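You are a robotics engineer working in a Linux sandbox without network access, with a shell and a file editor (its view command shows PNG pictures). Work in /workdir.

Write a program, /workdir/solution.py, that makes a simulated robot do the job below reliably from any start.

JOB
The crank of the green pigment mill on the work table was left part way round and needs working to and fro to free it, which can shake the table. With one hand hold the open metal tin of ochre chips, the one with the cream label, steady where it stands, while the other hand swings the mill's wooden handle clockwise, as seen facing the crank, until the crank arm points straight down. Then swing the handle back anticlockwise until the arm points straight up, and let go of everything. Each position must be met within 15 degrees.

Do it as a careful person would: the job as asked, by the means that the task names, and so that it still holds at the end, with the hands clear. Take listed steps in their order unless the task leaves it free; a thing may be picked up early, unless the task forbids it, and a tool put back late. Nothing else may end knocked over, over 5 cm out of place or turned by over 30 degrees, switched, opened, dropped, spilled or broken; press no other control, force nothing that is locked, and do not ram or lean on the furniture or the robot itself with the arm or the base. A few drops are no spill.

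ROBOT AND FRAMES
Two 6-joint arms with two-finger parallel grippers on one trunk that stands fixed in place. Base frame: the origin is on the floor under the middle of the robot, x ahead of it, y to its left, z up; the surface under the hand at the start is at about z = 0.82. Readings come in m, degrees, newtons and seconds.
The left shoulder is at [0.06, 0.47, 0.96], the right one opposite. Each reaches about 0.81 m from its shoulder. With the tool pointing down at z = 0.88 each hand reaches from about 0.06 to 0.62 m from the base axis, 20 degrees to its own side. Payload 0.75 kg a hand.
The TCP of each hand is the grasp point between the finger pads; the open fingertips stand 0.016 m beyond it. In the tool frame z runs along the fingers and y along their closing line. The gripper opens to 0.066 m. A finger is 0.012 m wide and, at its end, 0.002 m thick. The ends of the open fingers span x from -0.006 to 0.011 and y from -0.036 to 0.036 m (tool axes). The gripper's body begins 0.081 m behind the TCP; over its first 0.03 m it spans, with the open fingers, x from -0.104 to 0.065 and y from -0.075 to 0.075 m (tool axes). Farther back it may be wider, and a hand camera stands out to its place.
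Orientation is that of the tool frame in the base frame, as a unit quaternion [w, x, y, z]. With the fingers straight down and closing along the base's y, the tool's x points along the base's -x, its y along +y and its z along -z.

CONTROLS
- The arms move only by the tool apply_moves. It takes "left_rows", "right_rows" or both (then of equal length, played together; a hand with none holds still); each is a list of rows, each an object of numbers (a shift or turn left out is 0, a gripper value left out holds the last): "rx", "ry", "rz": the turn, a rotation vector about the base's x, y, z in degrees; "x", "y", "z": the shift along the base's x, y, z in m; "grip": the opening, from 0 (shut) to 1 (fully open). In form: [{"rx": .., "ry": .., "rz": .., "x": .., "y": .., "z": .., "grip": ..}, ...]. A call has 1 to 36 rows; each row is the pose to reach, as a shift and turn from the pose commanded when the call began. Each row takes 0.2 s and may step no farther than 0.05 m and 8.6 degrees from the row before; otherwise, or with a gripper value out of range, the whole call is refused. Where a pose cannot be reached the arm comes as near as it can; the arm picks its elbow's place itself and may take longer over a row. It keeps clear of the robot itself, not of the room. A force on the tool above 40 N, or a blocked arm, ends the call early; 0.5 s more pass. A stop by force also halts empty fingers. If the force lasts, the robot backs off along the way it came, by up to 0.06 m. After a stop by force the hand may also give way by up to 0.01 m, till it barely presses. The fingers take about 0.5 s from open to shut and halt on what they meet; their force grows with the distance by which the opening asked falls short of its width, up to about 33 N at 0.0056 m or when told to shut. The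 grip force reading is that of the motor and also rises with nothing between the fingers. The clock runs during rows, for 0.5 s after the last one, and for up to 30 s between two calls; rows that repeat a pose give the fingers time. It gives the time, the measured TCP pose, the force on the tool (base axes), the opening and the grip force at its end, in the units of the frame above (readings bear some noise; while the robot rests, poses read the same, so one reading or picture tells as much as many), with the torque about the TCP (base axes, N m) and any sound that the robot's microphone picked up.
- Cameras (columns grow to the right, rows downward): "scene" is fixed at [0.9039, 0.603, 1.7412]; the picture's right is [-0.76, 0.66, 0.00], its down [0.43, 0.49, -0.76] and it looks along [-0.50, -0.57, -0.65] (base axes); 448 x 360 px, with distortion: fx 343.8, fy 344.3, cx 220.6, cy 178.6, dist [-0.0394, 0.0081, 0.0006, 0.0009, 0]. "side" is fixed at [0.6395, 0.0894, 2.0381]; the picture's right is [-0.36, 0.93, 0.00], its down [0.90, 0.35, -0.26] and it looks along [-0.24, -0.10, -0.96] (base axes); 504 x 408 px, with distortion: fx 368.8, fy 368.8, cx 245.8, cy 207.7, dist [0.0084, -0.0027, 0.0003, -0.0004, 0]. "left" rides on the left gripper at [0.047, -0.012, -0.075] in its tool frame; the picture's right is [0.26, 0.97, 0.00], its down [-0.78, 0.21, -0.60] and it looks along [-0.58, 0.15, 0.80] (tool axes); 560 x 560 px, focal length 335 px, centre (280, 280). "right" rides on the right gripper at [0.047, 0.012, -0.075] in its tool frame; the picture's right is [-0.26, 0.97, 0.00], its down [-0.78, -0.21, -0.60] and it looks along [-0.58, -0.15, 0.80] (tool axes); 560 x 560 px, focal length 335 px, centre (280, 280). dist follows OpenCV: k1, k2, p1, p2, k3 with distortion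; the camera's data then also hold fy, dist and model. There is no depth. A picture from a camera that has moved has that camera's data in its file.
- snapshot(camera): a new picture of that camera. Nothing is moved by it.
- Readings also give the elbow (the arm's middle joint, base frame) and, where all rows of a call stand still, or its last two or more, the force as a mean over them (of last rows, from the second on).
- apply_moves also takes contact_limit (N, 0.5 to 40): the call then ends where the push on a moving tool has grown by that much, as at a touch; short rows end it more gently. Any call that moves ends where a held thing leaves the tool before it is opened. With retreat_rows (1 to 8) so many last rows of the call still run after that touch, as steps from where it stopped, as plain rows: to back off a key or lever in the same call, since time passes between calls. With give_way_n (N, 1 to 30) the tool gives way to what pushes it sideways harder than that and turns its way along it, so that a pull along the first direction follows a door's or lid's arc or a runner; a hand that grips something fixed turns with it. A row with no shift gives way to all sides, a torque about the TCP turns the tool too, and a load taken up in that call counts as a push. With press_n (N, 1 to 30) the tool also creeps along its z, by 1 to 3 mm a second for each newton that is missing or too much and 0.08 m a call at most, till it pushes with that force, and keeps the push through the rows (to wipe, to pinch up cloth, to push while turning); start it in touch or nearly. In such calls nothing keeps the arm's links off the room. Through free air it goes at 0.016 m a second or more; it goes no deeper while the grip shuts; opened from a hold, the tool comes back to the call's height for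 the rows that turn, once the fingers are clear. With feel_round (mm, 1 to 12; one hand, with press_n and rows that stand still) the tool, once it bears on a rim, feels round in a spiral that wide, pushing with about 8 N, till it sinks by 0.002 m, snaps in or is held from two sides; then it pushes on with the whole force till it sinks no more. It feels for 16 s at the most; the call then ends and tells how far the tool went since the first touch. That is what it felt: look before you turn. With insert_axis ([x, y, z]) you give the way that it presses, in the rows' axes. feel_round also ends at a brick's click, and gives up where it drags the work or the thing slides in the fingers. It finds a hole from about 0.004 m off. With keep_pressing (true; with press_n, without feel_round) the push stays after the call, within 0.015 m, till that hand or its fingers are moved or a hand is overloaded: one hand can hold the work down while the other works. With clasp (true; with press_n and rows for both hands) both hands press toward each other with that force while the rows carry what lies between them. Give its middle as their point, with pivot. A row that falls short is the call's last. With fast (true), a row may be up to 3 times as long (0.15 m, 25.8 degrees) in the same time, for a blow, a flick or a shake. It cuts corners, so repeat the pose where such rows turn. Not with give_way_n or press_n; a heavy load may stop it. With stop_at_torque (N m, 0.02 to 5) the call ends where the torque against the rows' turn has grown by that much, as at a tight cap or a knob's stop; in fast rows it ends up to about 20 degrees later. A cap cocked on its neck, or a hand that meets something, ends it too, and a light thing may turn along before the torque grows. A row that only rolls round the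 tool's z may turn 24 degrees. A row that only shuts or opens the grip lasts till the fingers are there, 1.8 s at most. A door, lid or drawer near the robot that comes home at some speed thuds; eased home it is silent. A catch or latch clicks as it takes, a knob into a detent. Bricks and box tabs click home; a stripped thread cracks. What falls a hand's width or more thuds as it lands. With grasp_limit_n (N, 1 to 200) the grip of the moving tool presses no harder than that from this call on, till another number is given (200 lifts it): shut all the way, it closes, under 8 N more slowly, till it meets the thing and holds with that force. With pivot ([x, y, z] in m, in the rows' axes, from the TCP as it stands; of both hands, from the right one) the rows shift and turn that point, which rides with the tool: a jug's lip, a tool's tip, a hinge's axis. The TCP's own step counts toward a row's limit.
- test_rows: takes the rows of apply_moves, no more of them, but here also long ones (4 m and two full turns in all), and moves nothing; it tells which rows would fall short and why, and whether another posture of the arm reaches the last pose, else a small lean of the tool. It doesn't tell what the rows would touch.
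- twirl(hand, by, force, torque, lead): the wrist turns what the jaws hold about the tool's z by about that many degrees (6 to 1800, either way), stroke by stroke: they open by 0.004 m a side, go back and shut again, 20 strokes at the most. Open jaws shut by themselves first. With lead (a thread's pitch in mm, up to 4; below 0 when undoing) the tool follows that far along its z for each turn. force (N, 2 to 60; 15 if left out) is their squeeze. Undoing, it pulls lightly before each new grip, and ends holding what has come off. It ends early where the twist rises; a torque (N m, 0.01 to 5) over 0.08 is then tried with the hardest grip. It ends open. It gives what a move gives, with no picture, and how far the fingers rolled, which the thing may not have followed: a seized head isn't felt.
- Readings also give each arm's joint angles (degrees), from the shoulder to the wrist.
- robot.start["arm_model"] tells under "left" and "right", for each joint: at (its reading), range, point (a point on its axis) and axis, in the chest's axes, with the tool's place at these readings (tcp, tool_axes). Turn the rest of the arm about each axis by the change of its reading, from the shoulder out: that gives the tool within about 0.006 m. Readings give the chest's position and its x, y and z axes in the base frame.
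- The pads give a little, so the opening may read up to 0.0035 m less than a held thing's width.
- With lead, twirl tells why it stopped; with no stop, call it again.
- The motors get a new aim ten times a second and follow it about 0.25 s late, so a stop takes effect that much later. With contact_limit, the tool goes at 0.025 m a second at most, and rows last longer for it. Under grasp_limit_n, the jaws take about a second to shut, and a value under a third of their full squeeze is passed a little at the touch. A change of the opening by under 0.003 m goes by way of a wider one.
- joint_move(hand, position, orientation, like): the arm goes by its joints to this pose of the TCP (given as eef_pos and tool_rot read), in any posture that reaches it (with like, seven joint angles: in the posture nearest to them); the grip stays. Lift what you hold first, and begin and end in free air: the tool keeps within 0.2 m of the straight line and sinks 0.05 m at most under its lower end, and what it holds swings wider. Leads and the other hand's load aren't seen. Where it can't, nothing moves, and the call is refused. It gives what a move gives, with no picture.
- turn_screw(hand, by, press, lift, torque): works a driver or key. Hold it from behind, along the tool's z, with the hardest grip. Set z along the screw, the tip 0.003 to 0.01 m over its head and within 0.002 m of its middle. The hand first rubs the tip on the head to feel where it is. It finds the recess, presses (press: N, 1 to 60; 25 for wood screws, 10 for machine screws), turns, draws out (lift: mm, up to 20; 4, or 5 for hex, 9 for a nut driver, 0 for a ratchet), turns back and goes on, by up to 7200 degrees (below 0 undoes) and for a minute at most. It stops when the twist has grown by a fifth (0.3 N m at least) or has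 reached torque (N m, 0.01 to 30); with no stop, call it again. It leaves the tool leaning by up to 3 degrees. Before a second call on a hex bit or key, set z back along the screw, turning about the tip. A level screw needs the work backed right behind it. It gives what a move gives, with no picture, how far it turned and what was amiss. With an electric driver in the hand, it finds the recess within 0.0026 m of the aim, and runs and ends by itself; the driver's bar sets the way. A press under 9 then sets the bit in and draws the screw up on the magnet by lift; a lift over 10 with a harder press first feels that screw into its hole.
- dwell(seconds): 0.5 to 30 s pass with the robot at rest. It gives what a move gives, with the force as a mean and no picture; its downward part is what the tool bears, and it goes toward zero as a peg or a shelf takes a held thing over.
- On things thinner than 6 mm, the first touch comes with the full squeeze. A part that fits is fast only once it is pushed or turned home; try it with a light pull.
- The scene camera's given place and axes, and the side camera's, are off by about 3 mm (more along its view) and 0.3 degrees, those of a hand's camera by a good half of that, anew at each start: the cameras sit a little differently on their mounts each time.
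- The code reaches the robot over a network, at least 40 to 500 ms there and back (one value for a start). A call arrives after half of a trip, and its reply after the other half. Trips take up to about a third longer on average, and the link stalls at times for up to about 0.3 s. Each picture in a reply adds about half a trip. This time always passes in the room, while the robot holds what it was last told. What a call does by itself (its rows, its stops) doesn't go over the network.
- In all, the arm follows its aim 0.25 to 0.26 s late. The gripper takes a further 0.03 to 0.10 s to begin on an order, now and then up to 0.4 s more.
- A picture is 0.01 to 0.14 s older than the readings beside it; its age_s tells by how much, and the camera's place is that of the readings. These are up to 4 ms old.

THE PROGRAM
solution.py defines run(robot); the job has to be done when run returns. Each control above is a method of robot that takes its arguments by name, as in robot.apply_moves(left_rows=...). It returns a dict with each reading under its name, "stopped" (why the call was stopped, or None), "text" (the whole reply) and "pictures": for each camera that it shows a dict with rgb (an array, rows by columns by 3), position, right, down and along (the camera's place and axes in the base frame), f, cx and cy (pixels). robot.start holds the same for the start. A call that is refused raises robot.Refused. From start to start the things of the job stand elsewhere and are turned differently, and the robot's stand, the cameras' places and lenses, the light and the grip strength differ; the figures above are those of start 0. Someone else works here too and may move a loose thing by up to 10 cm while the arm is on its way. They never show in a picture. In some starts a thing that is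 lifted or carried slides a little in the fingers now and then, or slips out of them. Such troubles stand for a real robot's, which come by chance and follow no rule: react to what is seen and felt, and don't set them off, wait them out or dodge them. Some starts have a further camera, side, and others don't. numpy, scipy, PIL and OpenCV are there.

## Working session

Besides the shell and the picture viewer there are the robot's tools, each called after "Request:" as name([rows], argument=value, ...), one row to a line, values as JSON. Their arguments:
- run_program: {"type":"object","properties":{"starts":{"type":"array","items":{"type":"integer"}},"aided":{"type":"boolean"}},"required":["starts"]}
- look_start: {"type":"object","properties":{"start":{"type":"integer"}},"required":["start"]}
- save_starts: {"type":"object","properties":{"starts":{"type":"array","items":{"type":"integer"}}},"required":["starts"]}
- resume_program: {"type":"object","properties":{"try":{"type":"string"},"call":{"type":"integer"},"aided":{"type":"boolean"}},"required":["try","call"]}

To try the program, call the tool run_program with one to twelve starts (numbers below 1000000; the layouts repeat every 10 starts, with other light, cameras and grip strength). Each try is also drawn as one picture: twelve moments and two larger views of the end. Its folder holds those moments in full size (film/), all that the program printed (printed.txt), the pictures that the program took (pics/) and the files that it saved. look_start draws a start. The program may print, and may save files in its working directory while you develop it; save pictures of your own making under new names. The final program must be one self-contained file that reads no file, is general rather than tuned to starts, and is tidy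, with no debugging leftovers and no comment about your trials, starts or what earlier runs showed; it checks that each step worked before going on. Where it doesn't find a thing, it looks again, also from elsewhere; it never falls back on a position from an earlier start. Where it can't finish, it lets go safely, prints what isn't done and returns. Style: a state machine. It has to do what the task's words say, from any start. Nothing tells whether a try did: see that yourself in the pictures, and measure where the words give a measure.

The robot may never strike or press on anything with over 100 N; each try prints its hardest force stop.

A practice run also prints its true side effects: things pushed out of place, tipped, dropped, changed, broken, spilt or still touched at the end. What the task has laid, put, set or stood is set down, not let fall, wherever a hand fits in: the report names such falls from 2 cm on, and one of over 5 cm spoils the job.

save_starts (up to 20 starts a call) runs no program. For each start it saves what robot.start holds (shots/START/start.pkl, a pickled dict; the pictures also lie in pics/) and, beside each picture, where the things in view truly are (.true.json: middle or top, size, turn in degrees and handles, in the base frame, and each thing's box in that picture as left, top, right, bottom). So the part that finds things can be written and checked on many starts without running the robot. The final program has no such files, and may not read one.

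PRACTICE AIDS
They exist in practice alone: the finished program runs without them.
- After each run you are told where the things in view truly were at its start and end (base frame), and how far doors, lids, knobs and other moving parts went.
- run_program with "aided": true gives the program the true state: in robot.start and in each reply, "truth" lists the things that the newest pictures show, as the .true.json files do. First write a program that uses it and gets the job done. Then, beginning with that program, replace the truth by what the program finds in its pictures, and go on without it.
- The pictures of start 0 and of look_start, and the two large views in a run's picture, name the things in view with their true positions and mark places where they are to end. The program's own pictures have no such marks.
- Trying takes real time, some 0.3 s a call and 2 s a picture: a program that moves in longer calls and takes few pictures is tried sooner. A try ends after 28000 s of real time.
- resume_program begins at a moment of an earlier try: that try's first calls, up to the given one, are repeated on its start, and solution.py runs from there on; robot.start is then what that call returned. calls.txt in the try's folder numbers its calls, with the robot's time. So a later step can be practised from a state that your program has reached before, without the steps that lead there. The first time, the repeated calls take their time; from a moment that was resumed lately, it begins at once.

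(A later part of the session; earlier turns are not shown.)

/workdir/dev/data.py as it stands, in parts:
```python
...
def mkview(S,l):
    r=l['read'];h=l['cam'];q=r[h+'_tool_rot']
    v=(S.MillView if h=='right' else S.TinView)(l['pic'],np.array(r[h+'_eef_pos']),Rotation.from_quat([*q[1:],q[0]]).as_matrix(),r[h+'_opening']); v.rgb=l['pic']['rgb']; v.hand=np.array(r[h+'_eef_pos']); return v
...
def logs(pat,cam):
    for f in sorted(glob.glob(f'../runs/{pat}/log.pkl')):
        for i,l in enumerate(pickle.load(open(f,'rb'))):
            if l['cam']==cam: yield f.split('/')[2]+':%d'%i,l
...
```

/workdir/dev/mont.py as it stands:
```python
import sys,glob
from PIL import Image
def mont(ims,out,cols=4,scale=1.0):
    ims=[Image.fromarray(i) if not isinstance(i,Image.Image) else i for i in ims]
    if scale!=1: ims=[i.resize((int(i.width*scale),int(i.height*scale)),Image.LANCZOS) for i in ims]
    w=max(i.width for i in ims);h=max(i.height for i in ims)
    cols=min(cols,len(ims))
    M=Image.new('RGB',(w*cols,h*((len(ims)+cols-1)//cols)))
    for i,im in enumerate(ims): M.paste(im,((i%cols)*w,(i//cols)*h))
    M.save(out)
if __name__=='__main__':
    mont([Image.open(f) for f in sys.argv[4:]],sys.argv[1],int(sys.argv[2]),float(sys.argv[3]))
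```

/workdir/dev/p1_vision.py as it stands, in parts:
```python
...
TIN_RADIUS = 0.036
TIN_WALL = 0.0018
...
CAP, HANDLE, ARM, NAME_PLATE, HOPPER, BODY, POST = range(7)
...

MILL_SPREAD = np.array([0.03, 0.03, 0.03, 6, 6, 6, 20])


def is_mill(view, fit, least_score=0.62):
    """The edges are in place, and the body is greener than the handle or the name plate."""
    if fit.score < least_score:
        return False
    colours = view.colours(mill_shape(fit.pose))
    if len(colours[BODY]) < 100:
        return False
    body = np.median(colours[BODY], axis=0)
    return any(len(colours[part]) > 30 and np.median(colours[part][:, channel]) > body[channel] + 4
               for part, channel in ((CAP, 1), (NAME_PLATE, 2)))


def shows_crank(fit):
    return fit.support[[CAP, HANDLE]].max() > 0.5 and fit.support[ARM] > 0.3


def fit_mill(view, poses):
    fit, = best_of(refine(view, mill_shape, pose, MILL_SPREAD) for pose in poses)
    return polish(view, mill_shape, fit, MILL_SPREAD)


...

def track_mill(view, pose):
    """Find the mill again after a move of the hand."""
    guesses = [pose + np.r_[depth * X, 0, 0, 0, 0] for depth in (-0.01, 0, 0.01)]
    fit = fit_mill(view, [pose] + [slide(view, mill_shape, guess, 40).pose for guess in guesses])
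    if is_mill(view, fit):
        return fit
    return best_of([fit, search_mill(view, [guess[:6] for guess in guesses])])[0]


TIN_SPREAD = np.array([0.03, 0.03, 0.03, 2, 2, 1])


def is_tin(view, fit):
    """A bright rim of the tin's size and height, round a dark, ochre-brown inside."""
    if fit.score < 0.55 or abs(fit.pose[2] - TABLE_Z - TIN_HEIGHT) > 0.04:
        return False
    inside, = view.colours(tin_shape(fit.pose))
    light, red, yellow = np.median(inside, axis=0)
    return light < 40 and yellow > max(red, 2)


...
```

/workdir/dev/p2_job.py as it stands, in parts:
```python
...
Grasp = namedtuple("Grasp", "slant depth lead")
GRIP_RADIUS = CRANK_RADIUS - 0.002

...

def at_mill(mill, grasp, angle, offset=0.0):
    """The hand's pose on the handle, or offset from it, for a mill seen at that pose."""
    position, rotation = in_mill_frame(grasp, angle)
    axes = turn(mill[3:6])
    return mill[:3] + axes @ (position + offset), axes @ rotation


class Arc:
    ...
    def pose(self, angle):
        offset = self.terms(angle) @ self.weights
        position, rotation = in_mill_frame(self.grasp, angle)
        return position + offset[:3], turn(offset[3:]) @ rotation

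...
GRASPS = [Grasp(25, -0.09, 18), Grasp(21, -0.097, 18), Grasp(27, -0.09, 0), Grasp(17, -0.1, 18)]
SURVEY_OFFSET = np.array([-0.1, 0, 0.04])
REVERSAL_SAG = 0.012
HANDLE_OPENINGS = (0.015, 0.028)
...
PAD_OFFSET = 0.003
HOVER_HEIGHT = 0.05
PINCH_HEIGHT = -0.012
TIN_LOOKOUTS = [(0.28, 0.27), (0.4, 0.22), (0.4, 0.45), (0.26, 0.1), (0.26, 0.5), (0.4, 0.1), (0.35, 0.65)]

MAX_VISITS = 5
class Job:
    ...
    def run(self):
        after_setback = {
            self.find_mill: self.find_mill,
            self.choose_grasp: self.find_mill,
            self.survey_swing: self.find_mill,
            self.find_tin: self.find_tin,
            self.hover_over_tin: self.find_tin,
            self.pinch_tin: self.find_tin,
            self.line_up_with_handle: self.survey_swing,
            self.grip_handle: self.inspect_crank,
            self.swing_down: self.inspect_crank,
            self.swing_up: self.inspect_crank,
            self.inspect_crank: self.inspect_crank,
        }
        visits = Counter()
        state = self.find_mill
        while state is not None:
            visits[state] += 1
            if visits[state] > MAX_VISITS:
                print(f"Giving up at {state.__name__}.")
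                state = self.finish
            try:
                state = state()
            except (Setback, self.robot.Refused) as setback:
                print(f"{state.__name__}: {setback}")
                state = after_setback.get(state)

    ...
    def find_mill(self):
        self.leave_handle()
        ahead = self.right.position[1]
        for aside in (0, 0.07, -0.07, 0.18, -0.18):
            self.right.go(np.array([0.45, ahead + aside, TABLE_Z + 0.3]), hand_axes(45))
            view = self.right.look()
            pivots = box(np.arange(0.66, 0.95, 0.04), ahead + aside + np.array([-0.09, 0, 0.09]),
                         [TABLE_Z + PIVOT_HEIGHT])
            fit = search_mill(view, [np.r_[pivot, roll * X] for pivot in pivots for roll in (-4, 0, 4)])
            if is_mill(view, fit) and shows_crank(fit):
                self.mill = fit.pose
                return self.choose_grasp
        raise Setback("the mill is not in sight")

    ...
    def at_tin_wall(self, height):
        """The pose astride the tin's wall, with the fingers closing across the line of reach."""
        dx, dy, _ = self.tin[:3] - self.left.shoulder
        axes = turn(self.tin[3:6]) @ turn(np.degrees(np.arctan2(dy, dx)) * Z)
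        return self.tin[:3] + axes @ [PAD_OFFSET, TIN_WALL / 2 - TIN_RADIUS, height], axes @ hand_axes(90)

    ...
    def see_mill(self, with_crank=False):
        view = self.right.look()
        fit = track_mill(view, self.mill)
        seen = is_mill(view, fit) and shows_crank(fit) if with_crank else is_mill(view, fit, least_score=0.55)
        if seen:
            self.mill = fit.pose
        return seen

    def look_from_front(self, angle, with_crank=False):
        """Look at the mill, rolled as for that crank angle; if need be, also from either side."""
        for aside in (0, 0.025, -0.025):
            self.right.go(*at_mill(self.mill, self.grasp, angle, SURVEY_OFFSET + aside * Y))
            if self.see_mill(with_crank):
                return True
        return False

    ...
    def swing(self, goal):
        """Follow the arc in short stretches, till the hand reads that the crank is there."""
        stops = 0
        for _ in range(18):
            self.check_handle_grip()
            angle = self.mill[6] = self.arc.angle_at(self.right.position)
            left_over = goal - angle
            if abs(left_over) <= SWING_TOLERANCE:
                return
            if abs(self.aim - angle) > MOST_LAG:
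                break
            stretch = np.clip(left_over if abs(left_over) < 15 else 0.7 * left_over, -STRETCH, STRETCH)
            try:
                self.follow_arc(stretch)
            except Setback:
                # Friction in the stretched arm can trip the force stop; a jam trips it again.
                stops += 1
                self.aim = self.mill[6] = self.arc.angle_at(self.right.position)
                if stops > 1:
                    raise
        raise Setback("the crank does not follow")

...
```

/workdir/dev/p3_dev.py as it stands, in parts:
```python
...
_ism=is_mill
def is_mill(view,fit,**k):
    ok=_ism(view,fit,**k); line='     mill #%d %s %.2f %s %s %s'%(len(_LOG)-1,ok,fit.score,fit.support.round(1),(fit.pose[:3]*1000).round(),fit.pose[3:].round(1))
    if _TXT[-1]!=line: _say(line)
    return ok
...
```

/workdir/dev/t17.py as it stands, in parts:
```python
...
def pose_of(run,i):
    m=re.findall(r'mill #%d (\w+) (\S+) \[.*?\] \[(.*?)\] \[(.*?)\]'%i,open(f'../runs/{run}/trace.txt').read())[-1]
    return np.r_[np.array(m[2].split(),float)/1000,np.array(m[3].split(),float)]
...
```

```bash
cd /workdir/dev; export OMP_NUM_THREADS=1; python3 - <<'EOF'
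def edit(f,*pairs):
    s=open(f).read()
    for a,b in pairs:
        assert s.count(a)==1,(a,s.count(a))
        s=s.replace(a,b)
    open(f,'w').write(s)
edit('p1_vision.py',
('''def is_mill(view, fit, least_score=0.62):
    """The edges are in place, and the body is greener than the handle or the name plate."""
    if fit.score < least_score:
''','''def shows_crank(fit):
    return fit.support[[CAP, HANDLE]].max() > 0.75 * fit.score and fit.support[ARM] > 0.45 * fit.score


def is_mill(view, fit, with_crank):
    """The edges are in place, and the body is greener than the handle or the name plate."""
    if fit.score < LEAST_MILL_SCORE or (with_crank and not shows_crank(fit)):
'''),
('''def shows_crank(fit):
    return fit.support[[CAP, HANDLE]].max() > 0.5 and fit.support[ARM] > 0.3


''',''),
('''6, 6, 6, 20])
''','''6, 6, 6, 20])
LEAST_MILL_SCORE = 0.5
SURE_MILL_SCORE = 0.64
'''),
('''def track_mill(view, pose):''','''def track_mill(view, pose, with_crank):'''),
('''    if is_mill(view, fit):
''','''    if fit.score > SURE_MILL_SCORE and is_mill(view, fit, with_crank):
'''),
('''2, 2, 1])
''','''2, 2, 1])
LEAST_TIN_SCORE = 0.55
'''),
("fit.score < 0.55 or","fit.score < LEAST_TIN_SCORE or"))
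edit('p2_job.py',
("if is_mill(view, fit) and shows_crank(fit):","if is_mill(view, fit, with_crank=True):"),
('''track_mill(view, self.mill)
        seen = is_mill(view, fit) and shows_crank(fit) if with_crank else is_mill(view, fit, least_score=0.55)
''','''track_mill(view, self.mill, with_crank)
        seen = is_mill(view, fit, with_crank)
'''),
("SURVEY_OFFSET = np.array([-0.1, 0, 0.04])\n",""),
("SURVEY_OFFSET + aside","way_back(angle) + aside"),
('''def at_mill(''','''def way_back(angle):
    """From the handle to where the whole mill is in view, well above the table."""
    return np.array([-0.1, 0, np.interp(angle, (45, 90), (0, 0.04))])


def at_mill('''),
("CRANK_RADIUS - 0.002","CRANK_RADIUS - 0.003"),
("if stops > 1:","if stops > 2:"),
("[PAD_OFFSET, TIN_WALL / 2 - TIN_RADIUS, height]","[PAD_OFFSET, -PINCH_RADIUS, height]"),
("PINCH_HEIGHT = -0.012\n","PINCH_HEIGHT = -0.012\nPINCH_RADIUS = TIN_RADIUS - 0.0025\n"))
edit('p3_dev.py',("def is_mill(view,fit,**k):\n    ok=_ism(view,fit,**k)","def is_mill(view,fit,with_crank):\n    ok=_ism(view,fit,with_crank)"))
EOF
cat > t18.py <<'EOF'
# tracking with a wrong crank angle, also in degraded pictures
import sys,re,numpy as np,cv2,time
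import p1_vision as S
from data import *
rng=np.random.default_rng(0)
def pose_of(tr,i):
    m=re.findall(r'mill #%d (\w+) (\S+) \[.*?\] \[(.*?)\] \[(.*?)\]'%i,tr)[-1]
    return np.r_[np.array(m[2].split(),float)/1000,np.array(m[3].split(),float)]
def desc(v,f,p): return '%.2f%s[%.0f %.0f]'%(f.score,'+' if S.is_mill(v,f,True) else '-',1000*np.linalg.norm(f.pose[:3]-p[:3]),f.pose[6]-p[6])
for pat in sys.argv[1:]:
  for n,l in logs(pat,'right'):
    run,i=n.split(':'); i=int(i)
    tr=open(f'../runs/{run}/trace.txt').read()
    st=re.findall(r'STATE (\w+)',tr[:tr.index('mill #%d '%i)])[-1]
    if st not in('line_up_with_handle','inspect_crank'): continue
    p=pose_of(tr,i); rgb=l['pic']['rgb']; o=[]
    for gain,blur,noise in((1,0.01,0),(0.75,0.9,3)):
        l['pic']['rgb']=np.clip(cv2.GaussianBlur(rgb*float(gain),(0,0),blur)+rng.normal(0,noise,rgb.shape),0,255).astype(np.uint8)
        v=mkview(S,l)
        for d in(0,rng.choice([-25,25]),rng.choice([60,110])):
            o.append(desc(v,S.track_mill(v,p+np.r_[rng.normal(0,.005,3),rng.normal(0,1.5,3),d],True),p))
        o.append('|')
    print(n,st[:4],*o,flush=True)
EOF
time python3 t18.py 015_start119 015_start6 015_start8 011_start101 015_start104 013_start107
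```

```text
015_start119:13 line 0.67+[0 -0] 0.67+[0 -0] 0.67+[0 -0] | 0.60+[1 -0] 0.60+[1 0] 0.60+[1 0] |
015_start119:14 line 0.66+[1 0] 0.65+[1 -0] 0.65+[0 0] | 0.58+[0 0] 0.58+[0 -0] 0.58+[1 0] |
015_start119:15 line 0.66+[1 0] 0.66+[1 0] 0.66+[1 0] | 0.58+[1 -0] 0.58+[1 -0] 0.58+[1 -0] |
015_start119:20 insp 0.65+[0 0] 0.66+[0 0] 0.66+[0 0] | 0.57+[0 -0] 0.57+[0 0] 0.57+[0 0] |
015_start6:15 line 0.72+[1 0] 0.72+[1 -0] 0.72+[1 0] | 0.67+[1 0] 0.67+[1 0] 0.67+[1 0] |
015_start6:16 line 0.69+[1 -0] 0.69+[1 -0] 0.69+[1 -0] | 0.63+[1 0] 0.63+[1 0] 0.63+[1 0] |
015_start6:17 line 0.74+[0 0] 0.74+[0 0] 0.74+[0 0] | 0.64+[0 0] 0.64+[0 0] 0.63+[0 0] |
015_start6:21 insp 0.67+[0 0] 0.67+[0 -0] 0.67+[0 -0] | 0.59+[0 0] 0.59+[0 -0] 0.59+[0 0] |
015_start8:12 line 0.78+[0 -0] 0.77+[0 -0] 0.77+[0 -0] | 0.69+[0 0] 0.69+[0 0] 0.69+[0 1] |
015_start8:13 line 0.75+[1 -0] 0.75+[1 -0] 0.75+[1 -0] | 0.67+[1 0] 0.67+[1 0] 0.67+[1 0] |
015_start8:14 line 0.78+[0 0] 0.78+[0 0] 0.78+[0 -0] | 0.69+[1 0] 0.69+[1 0] 0.69+[1 0] |
015_start8:18 insp 0.74+[0 -0] 0.73+[0 -0] 0.74+[0 -0] | 0.60+[1 -0] 0.61+[1 -0] 0.61+[0 -0] |
011_start101:13 line 0.71+[0 -0] 0.71+[0 -0] 0.71+[0 -0] | 0.65+[1 -0] 0.65+[1 0] 0.65+[1 0] |
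011_start101:14 line 0.69+[0 -0] 0.70+[0 0] 0.70+[0 -0] | 0.63+[0 0] 0.63+[0 0] 0.63+[0 0] |
011_start101:15 line 0.68+[1 -0] 0.68+[1 -0] 0.68+[1 -0] | 0.62+[1 -0] 0.62+[1 -0] 0.62+[1 -0] |
011_start101:19 insp 0.66+[0 -0] 0.66+[0 -0] 0.66+[0 -0] | 0.59+[1 -0] 0.58+[0 -0] 0.58+[1 -0] |
015_start104:13 line 0.78+[1 0] 0.78+[1 -0] 0.78+[1 -0] | 0.69+[1 0] 0.69+[1 0] 0.69+[1 0] |
015_start104:14 line 0.77+[0 -0] 0.77+[0 -0] 0.76+[0 -0] | 0.69+[0 -0] 0.69+[0 0] 0.69+[0 -0] |
015_start104:15 line 0.76+[1 0] 0.76+[1 -0] 0.76+[1 0] | 0.67+[1 -0] 0.68+[1 -0] 0.68+[1 -0] |
015_start104:19 insp 0.77+[1 -0] 0.77+[1 -0] 0.77+[1 -0] | 0.69+[1 0] 0.69+[1 0] 0.69+[1 0] |
013_start107:13 line 0.76+[0 0] 0.76+[0 0] 0.76+[0 -0] | 0.68+[1 0] 0.68+[0 -0] 0.68+[1 -0] |
013_start107:14 line 0.75+[1 0] 0.75+[1 0] 0.75+[1 0] | 0.68+[1 0] 0.67+[1 0] 0.67+[1 0] |
013_start107:15 line 0.77+[1 -0] 0.77+[1 0] 0.77+[1 -0] | 0.69+[1 0] 0.69+[1 0] 0.69+[1 0] |
013_start107:19 insp 0.74+[0 0] 0.74+[0 0] 0.74+[0 0] | 0.65+[0 -0] 0.65+[0 -0] 0.65+[0 -0] |
real	2m19.331s
user	2m18.773s
sys	0m0.540s
```

```bash
cd /workdir/dev; cat p1_vision.py p2_job.py p3_dev.py > ../solution.py; cd ..; python3 -c "import solution; print(solution.PINCH_RADIUS, solution.GRIP_RADIUS, solution.way_back(45), solution.way_back(180))"
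```

```text
0.033499999999999995 0.075 [-0.1  0.   0. ] [-0.1   0.    0.04]
```

Request:
run_program(starts=[2000,2011,2022,2033,2044,2055,2066,2077,2088,2099,2106,2119])

```text
start 2000: the program ran to its end; ended at 94 s after 62 calls; force stops 0; side effects: none; picture: runs/016_start2000/film.png
truly, at the start (base frame, m): ochre tin middle [0.343, 0.271, 0.862], turned 39.0 degrees; mill crank middle [0.726, -0.3, 1.032], turned to 45.0 degrees (shut 0.0, open 360.0); pigment jar middle [0.56, 0.563, 0.843], turned 85.0 degrees; pestle middle [0.56, -0.154, 0.839], turned -78.0 degrees
truly, at the end (base frame, m): ochre tin middle [0.343, 0.273, 0.862], turned 39.0 degrees; mill crank middle [0.726, -0.259, 1.049], turned to -1.2 degrees (shut 0.0, open 360.0); pestle middle [0.56, -0.154, 0.839], turned -78.0 degrees; kitchen scale tare button middle [0.526, 0.255, 0.839], slid to -0.0 (shut 0.0, open 0.002); mortar middle [0.6, 0.026, 0.865], turned -90.0 degrees; kitchen scale middle [0.615, 0.306, 0.829], turned -93.0 degrees; teaspoon middle [0.61, 0.161, 0.827], turned 2.0 degrees; paper drawer middle [0.46, 0.1, 0.703], slid to 0.0 (shut 0.0, open 0.36)
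truly, parts that move: mill crank turns from 0 (shut) to 360 (open) degrees: 45 at the start, -1.2 to 179.3 on the way, -1.2 at the end; kitchen scale tare button slides from 0 (shut) to 2 (open) mm: -0 at the start, -0 to -0 on the way, -0 at the end; paper drawer slides from 0 (shut) to 360 (open) mm: 0 at the start, 0 to 0 on the way, 0 at the end
Done.

start 2011: the program ran to its end; ended at 105 s after 62 calls; force stops 0; side effects: none; picture: runs/016_start2011/film.png
truly, at the start (base frame, m): ochre tin middle [0.442, 0.419, 0.862], turned -6.0 degrees; mill crank middle [0.726, -0.3, 1.032], turned to 45.0 degrees (shut 0.0, open 360.0); pigment jar middle [0.56, 0.563, 0.843], turned 85.0 degrees; pestle middle [0.56, -0.138, 0.839], turned -78.0 degrees
truly, at the end (base frame, m): ochre tin middle [0.444, 0.42, 0.862], turned -9.0 degrees; mill crank middle [0.726, -0.259, 1.049], turned to -0.7 degrees (shut 0.0, open 360.0); kitchen scale tare button middle [0.526, 0.271, 0.839], slid to -0.0 (shut 0.0, open 0.002); pestle middle [0.56, -0.138, 0.839], turned -78.0 degrees; kitchen scale middle [0.615, 0.322, 0.829], turned -93.0 degrees; pigment jar middle [0.598, 0.521, 0.843], turned 170.0 degrees; pigment jar middle [0.56, 0.563, 0.843], turned 85.0 degrees; pigment jar middle [0.638, 0.482, 0.843], turned -50.0 degrees; pigment jar middle [0.63, 0.567, 0.843], turned -110.0 degrees; pigment jar middle [0.671, 0.528, 0.843], turned -70.0 degrees; pigment jar middle [0.594, 0.61, 0.843], turned -70.0 degrees; pigment jar middle [0.702, 0.481, 0.843], turned 10.0 degrees; pigment jar middle [0.551, 0.648, 0.843], turned -35.0 degrees; teaspoon middle [0.61, 0.177, 0.827], turned 2.0 degrees; mortar middle [0.6, 0.042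, 0.865], turned -90.0 degrees; pigment jar middle [0.685, 0.583, 0.843], turned -150.0 degrees
truly, parts that move: mill crank turns from 0 (shut) to 360 (open) degrees: 45 at the start, -0.7 to 178.8 on the way, -0.7 at the end; kitchen scale tare button slides from 0 (shut) to 2 (open) mm: -0 at the start, -0 to -0 on the way, -0 at the end
Done.

start 2022: the program ran to its end; ended at 88 s after 60 calls; force stops 0; side effects: none; picture: runs/016_start2022/film.png
truly, at the start (base frame, m): ochre tin middle [0.347, 0.208, 0.862], turned -97.0 degrees; mill crank middle [0.726, -0.25, 1.032], turned to 45.0 degrees (shut 0.0, open 360.0); pestle middle [0.47, -0.23, 0.839], turned -78.0 degrees; mortar middle [0.51, -0.05, 0.865], turned -90.0 degrees; pigment jar middle [0.56, 0.613, 0.843], turned 85.0 degrees
truly, at the end (base frame, m): ochre tin middle [0.346, 0.21, 0.862], turned -92.0 degrees; mill crank middle [0.726, -0.21, 1.049], turned to -0.2 degrees (shut 0.0, open 360.0); kitchen scale tare button middle [0.436, 0.179, 0.839], slid to -0.0 (shut 0.0, open 0.002); pestle middle [0.47, -0.23, 0.839], turned -78.0 degrees; mortar middle [0.51, -0.05, 0.865], turned -90.0 degrees; kitchen scale middle [0.525, 0.23, 0.829], turned -93.0 degrees; teaspoon middle [0.52, 0.085, 0.827], turned 2.0 degrees
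truly, parts that move: mill crank turns from 0 (shut) to 360 (open) degrees: 45 at the start, -0.2 to 176.3 on the way, -0.2 at the end; kitchen scale tare button slides from 0 (shut) to 2 (open) mm: -0 at the start, -0 to -0 on the way, -0 at the end
Done.

start 2033: the program ran to its end; ended at 84 s after 60 calls; force stops 0; side effects: none; picture: runs/016_start2033/film.png
truly, at the start (base frame, m): ochre tin middle [0.342, 0.292, 0.862], turned 70.0 degrees; mill crank middle [0.726, -0.2, 1.032], turned to 45.0 degrees (shut 0.0, open 360.0); kitchen scale tare button middle [0.526, 0.324, 0.839], slid to -0.0 (shut 0.0, open 0.002); pestle middle [0.56, -0.086, 0.839], turned -78.0 degrees
truly, at the end (base frame, m): ochre tin middle [0.343, 0.294, 0.862], turned 68.0 degrees; mill crank middle [0.726, -0.16, 1.049], turned to -0.4 degrees (shut 0.0, open 360.0); pestle middle [0.56, -0.086, 0.839], turned -78.0 degrees; kitchen scale tare button middle [0.526, 0.324, 0.839], slid to -0.0 (shut 0.0, open 0.002); mortar middle [0.6, 0.094, 0.865], turned -90.0 degrees; kitchen scale middle [0.615, 0.374, 0.829], turned -93.0 degrees; teaspoon middle [0.61, 0.229, 0.827], turned 2.0 degrees
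truly, parts that move: mill crank turns from 0 (shut) to 360 (open) degrees: 45 at the start, -0.4 to 181.4 on the way, -0.4 at the end; kitchen scale tare button slides from 0 (shut) to 2 (open) mm: -0 at the start, -0 to -0 on the way, -0 at the end
Done.

start 2044: the program ran to its end; ended at 96 s after 60 calls; force stops 0; side effects: none; picture: runs/016_start2044/film.png
truly, at the start (base frame, m): ochre tin middle [0.285, 0.183, 0.862], turned 98.0 degrees; mill crank middle [0.726, -0.4, 1.032], turned to 45.0 degrees (shut 0.0, open 360.0); mortar middle [0.547, -0.2, 0.865], turned -90.0 degrees; pestle middle [0.507, -0.38, 0.839], turned -78.0 degrees; pigment jar middle [0.56, 0.463, 0.843], turned 85.0 degrees; pigment jar middle [0.551, 0.548, 0.843], turned -35.0 degrees; pigment jar middle [0.594, 0.51, 0.843], turned -70.0 degrees
truly, at the end (base frame, m): ochre tin middle [0.285, 0.186, 0.862], turned 102.0 degrees; mill crank middle [0.726, -0.36, 1.049], turned to 0.2 degrees (shut 0.0, open 360.0); pestle middle [0.507, -0.38, 0.839], turned -78.0 degrees; mortar middle [0.547, -0.2, 0.865], turned -90.0 degrees; kitchen scale tare button middle [0.473, 0.029, 0.839], slid to -0.0 (shut 0.0, open 0.002); kitchen scale middle [0.562, 0.08, 0.829], turned -93.0 degrees; teaspoon middle [0.557, -0.065, 0.827], turned 2.0 degrees
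truly, parts that move: mill crank turns from 0 (shut) to 360 (open) degrees: 45 at the start, 0.2 to 179.2 on the way, 0.2 at the end; kitchen scale tare button slides from 0 (shut) to 2 (open) mm: -0 at the start, -0 to -0 on the way, -0 at the end
Done.

start 2055: the program ran to its end; ended at 106 s after 64 calls; force stops 0; side effects: none; picture: runs/016_start2055/film.png
truly, at the start (base frame, m): ochre tin middle [0.305, 0.294, 0.862], turned 62.0 degrees; mill crank middle [0.726, -0.3, 1.032], turned to 45.0 degrees (shut 0.0, open 360.0); pestle middle [0.501, -0.28, 0.839], turned -78.0 degrees; mortar middle [0.541, -0.1, 0.865], turned -90.0 degrees; pigment jar middle [0.56, 0.563, 0.843], turned 85.0 degrees
truly, at the end (base frame, m): ochre tin middle [0.303, 0.294, 0.862], turned 63.0 degrees; mill crank middle [0.726, -0.26, 1.049], turned to 0.1 degrees (shut 0.0, open 360.0); pestle middle [0.501, -0.28, 0.839], turned -78.0 degrees; mortar middle [0.541, -0.1, 0.865], turned -90.0 degrees; kitchen scale tare button middle [0.467, 0.129, 0.839], slid to -0.0 (shut 0.0, open 0.002); kitchen scale middle [0.556, 0.18, 0.829], turned -93.0 degrees; teaspoon middle [0.551, 0.035, 0.827], turned 2.0 degrees
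truly, parts that move: mill crank turns from 0 (shut) to 360 (open) degrees: 45 at the start, 0.1 to 178.9 on the way, 0.1 at the end; kitchen scale tare button slides from 0 (shut) to 2 (open) mm: -0 at the start, -0 to -0 on the way, -0 at the end
Done.

start 2066: the program ran to its end; ended at 77 s after 60 calls; force stops 1, the hardest at 40 N; side effects: none; picture: runs/016_start2066/film.png
truly, at the start (base frame, m): ochre tin middle [0.397, 0.154, 0.862], turned 173.0 degrees; mill crank middle [0.776, -0.25, 1.032], turned to 45.0 degrees (shut 0.0, open 360.0); pestle middle [0.516, -0.23, 0.839], turned -78.0 degrees; mortar middle [0.556, -0.05, 0.865], turned -90.0 degrees
truly, at the end (base frame, m): ochre tin middle [0.399, 0.152, 0.862], turned 169.0 degrees; mill crank middle [0.776, -0.21, 1.049], turned to -0.4 degrees (shut 0.0, open 360.0); pestle middle [0.516, -0.23, 0.839], turned -78.0 degrees; kitchen scale tare button middle [0.482, 0.18, 0.839], slid to -0.0 (shut 0.0, open 0.002); mortar middle [0.556, -0.05, 0.865], turned -90.0 degrees; kitchen scale middle [0.571, 0.23, 0.829], turned -93.0 degrees; teaspoon middle [0.566, 0.085, 0.827], turned 2.0 degrees
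truly, parts that move: mill crank turns from 0 (shut) to 360 (open) degrees: 45 at the start, -0.4 to 177 on the way, -0.4 at the end; kitchen scale tare button slides from 0 (shut) to 2 (open) mm: -0 at the start, -0 to -0 on the way, -0 at the end; paper drawer slides from 0 (shut) to 360 (open) mm: 0 at the start, 0 to 0 on the way, 0 at the end
Done.

start 2077: the program ran to its end; ended at 83 s after 60 calls; force stops 0; side effects: none; picture: runs/016_start2077/film.png
truly, at the start (base frame, m): ochre tin middle [0.328, 0.161, 0.862], turned -152.0 degrees; mill crank middle [0.726, -0.3, 1.032], turned to 45.0 degrees (shut 0.0, open 360.0); pestle middle [0.523, -0.28, 0.839], turned -78.0 degrees; pigment jar middle [0.56, 0.563, 0.843], turned 85.0 degrees; mortar middle [0.563, -0.1, 0.865], turned -90.0 degrees
truly, at the end (base frame, m): ochre tin middle [0.33, 0.162, 0.862], turned -151.0 degrees; mill crank middle [0.726, -0.261, 1.049], turned to 0.7 degrees (shut 0.0, open 360.0); pestle middle [0.523, -0.28, 0.839], turned -78.0 degrees; mortar middle [0.563, -0.1, 0.865], turned -90.0 degrees; kitchen scale tare button middle [0.489, 0.13, 0.839], slid to -0.0 (shut 0.0, open 0.002); kitchen scale middle [0.578, 0.18, 0.829], turned -93.0 degrees; teaspoon middle [0.573, 0.035, 0.827], turned 2.0 degrees
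truly, parts that move: mill crank turns from 0 (shut) to 360 (open) degrees: 45 at the start, 0.7 to 177.3 on the way, 0.7 at the end; kitchen scale tare button slides from 0 (shut) to 2 (open) mm: -0 at the start, -0 to -0 on the way, -0 at the end
Done.

start 2088: the program ran to its end; ended at 85 s after 58 calls; force stops 0; side effects: none; picture: runs/016_start2088/film.png
truly, at the start (base frame, m): ochre tin middle [0.384, 0.25, 0.862], turned 94.0 degrees; mill crank middle [0.726, -0.2, 1.032], turned to 45.0 degrees (shut 0.0, open 360.0); kitchen scale tare button middle [0.526, 0.276, 0.839], slid to -0.0 (shut 0.0, open 0.002)
truly, at the end (base frame, m): ochre tin middle [0.384, 0.251, 0.862], turned 93.0 degrees; mill crank middle [0.726, -0.161, 1.049], turned to 0.5 degrees (shut 0.0, open 360.0); pestle middle [0.56, -0.133, 0.839], turned -78.0 degrees; kitchen scale tare button middle [0.526, 0.276, 0.839], slid to -0.0 (shut 0.0, open 0.002); mortar middle [0.6, 0.047, 0.865], turned -90.0 degrees; kitchen scale middle [0.615, 0.327, 0.829], turned -93.0 degrees; teaspoon middle [0.61, 0.182, 0.827], turned 2.0 degrees
truly, parts that move: mill crank turns from 0 (shut) to 360 (open) degrees: 45 at the start, 0.5 to 180.8 on the way, 0.5 at the end; kitchen scale tare button slides from 0 (shut) to 2 (open) mm: -0 at the start, -0 to -0 on the way, -0 at the end
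Done.

start 2099: the program ran to its end; ended at 86 s after 71 calls; force stops 1, the hardest at 40 N; side effects: none; picture: runs/016_start2099/film.png
truly, at the start (base frame, m): ochre tin middle [0.368, 0.271, 0.862], turned -91.0 degrees; mill crank middle [0.776, -0.25, 1.032], turned to 45.0 degrees (shut 0.0, open 360.0)
truly, at the end (base frame, m): ochre tin middle [0.369, 0.273, 0.862], turned -87.0 degrees; mill crank middle [0.776, -0.211, 1.049], turned to 1.4 degrees (shut 0.0, open 360.0); pestle middle [0.61, -0.276, 0.839], turned -78.0 degrees; mortar middle [0.65, -0.096, 0.865], turned -90.0 degrees; kitchen scale tare button middle [0.576, 0.134, 0.839], slid to -0.0 (shut 0.0, open 0.002); teaspoon middle [0.66, 0.039, 0.827], turned 2.0 degrees; kitchen scale middle [0.665, 0.184, 0.829], turned -93.0 degrees
truly, parts that move: mill crank turns from 0 (shut) to 360 (open) degrees: 45 at the start, 1.4 to 180 on the way, 1.4 at the end; kitchen scale tare button slides from 0 (shut) to 2 (open) mm: -0 at the start, -0 to -0 on the way, -0 at the end; paper drawer slides from 0 (shut) to 360 (open) mm: 0 at the start, 0 to 0 on the way, 0 at the end
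Done.

start 2106: the program ran to its end; ended at 91 s after 63 calls; force stops 0; side effects: none; picture: runs/016_start2106/film.png
truly, at the start (base frame, m): ochre tin middle [0.397, 0.154, 0.862], turned 173.0 degrees; mill crank middle [0.776, -0.251, 1.032], turned to 45.0 degrees (shut 0.0, open 360.0); pestle middle [0.516, -0.23, 0.839], turned -78.0 degrees; mortar middle [0.556, -0.05, 0.865], turned -90.0 degrees
truly, at the end (base frame, m): ochre tin middle [0.395, 0.155, 0.862], turned 177.0 degrees; mill crank middle [0.776, -0.21, 1.049], turned to -0.5 degrees (shut 0.0, open 360.0); pestle middle [0.516, -0.23, 0.839], turned -78.0 degrees; kitchen scale tare button middle [0.482, 0.179, 0.839], slid to -0.0 (shut 0.0, open 0.002); mortar middle [0.556, -0.05, 0.865], turned -90.0 degrees; kitchen scale middle [0.571, 0.23, 0.829], turned -93.0 degrees; teaspoon middle [0.566, 0.085, 0.827], turned 2.0 degrees
truly, parts that move: mill crank turns from 0 (shut) to 360 (open) degrees: 45 at the start, -0.5 to 178 on the way, -0.5 at the end; kitchen scale tare button slides from 0 (shut) to 2 (open) mm: -0 at the start, -0 to -0 on the way, -0 at the end; paper drawer slides from 0 (shut) to 360 (open) mm: 0 at the start, 0 to 0 on the way, 0 at the end
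Done.

start 2119: the program ran to its end; ended at 88 s after 67 calls; force stops 1, the hardest at 40 N; side effects: none; picture: runs/016_start2119/film.png
truly, at the start (base frame, m): ochre tin middle [0.368, 0.271, 0.862], turned -91.0 degrees; mill crank middle [0.776, -0.25, 1.032], turned to 45.0 degrees (shut 0.0, open 360.0)
truly, at the end (base frame, m): ochre tin middle [0.365, 0.277, 0.862], turned -82.0 degrees; mill crank middle [0.776, -0.213, 1.049], turned to 2.5 degrees (shut 0.0, open 360.0); pestle middle [0.61, -0.276, 0.839], turned -78.0 degrees; mortar middle [0.65, -0.096, 0.865], turned -90.0 degrees; kitchen scale tare button middle [0.576, 0.134, 0.839], slid to -0.0 (shut 0.0, open 0.002); teaspoon middle [0.66, 0.039, 0.827], turned 2.0 degrees; kitchen scale middle [0.665, 0.184, 0.829], turned -93.0 degrees
truly, parts that move: mill crank turns from 0 (shut) to 360 (open) degrees: 45 at the start, 2.5 to 177.7 on the way, 2.5 at the end; kitchen scale tare button slides from 0 (shut) to 2 (open) mm: -0 at the start, -0 to -0 on the way, -0 at the end; paper drawer slides from 0 (shut) to 360 (open) mm: 0 at the start, 0 to 0 on the way, 0 at the end
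Done.
```

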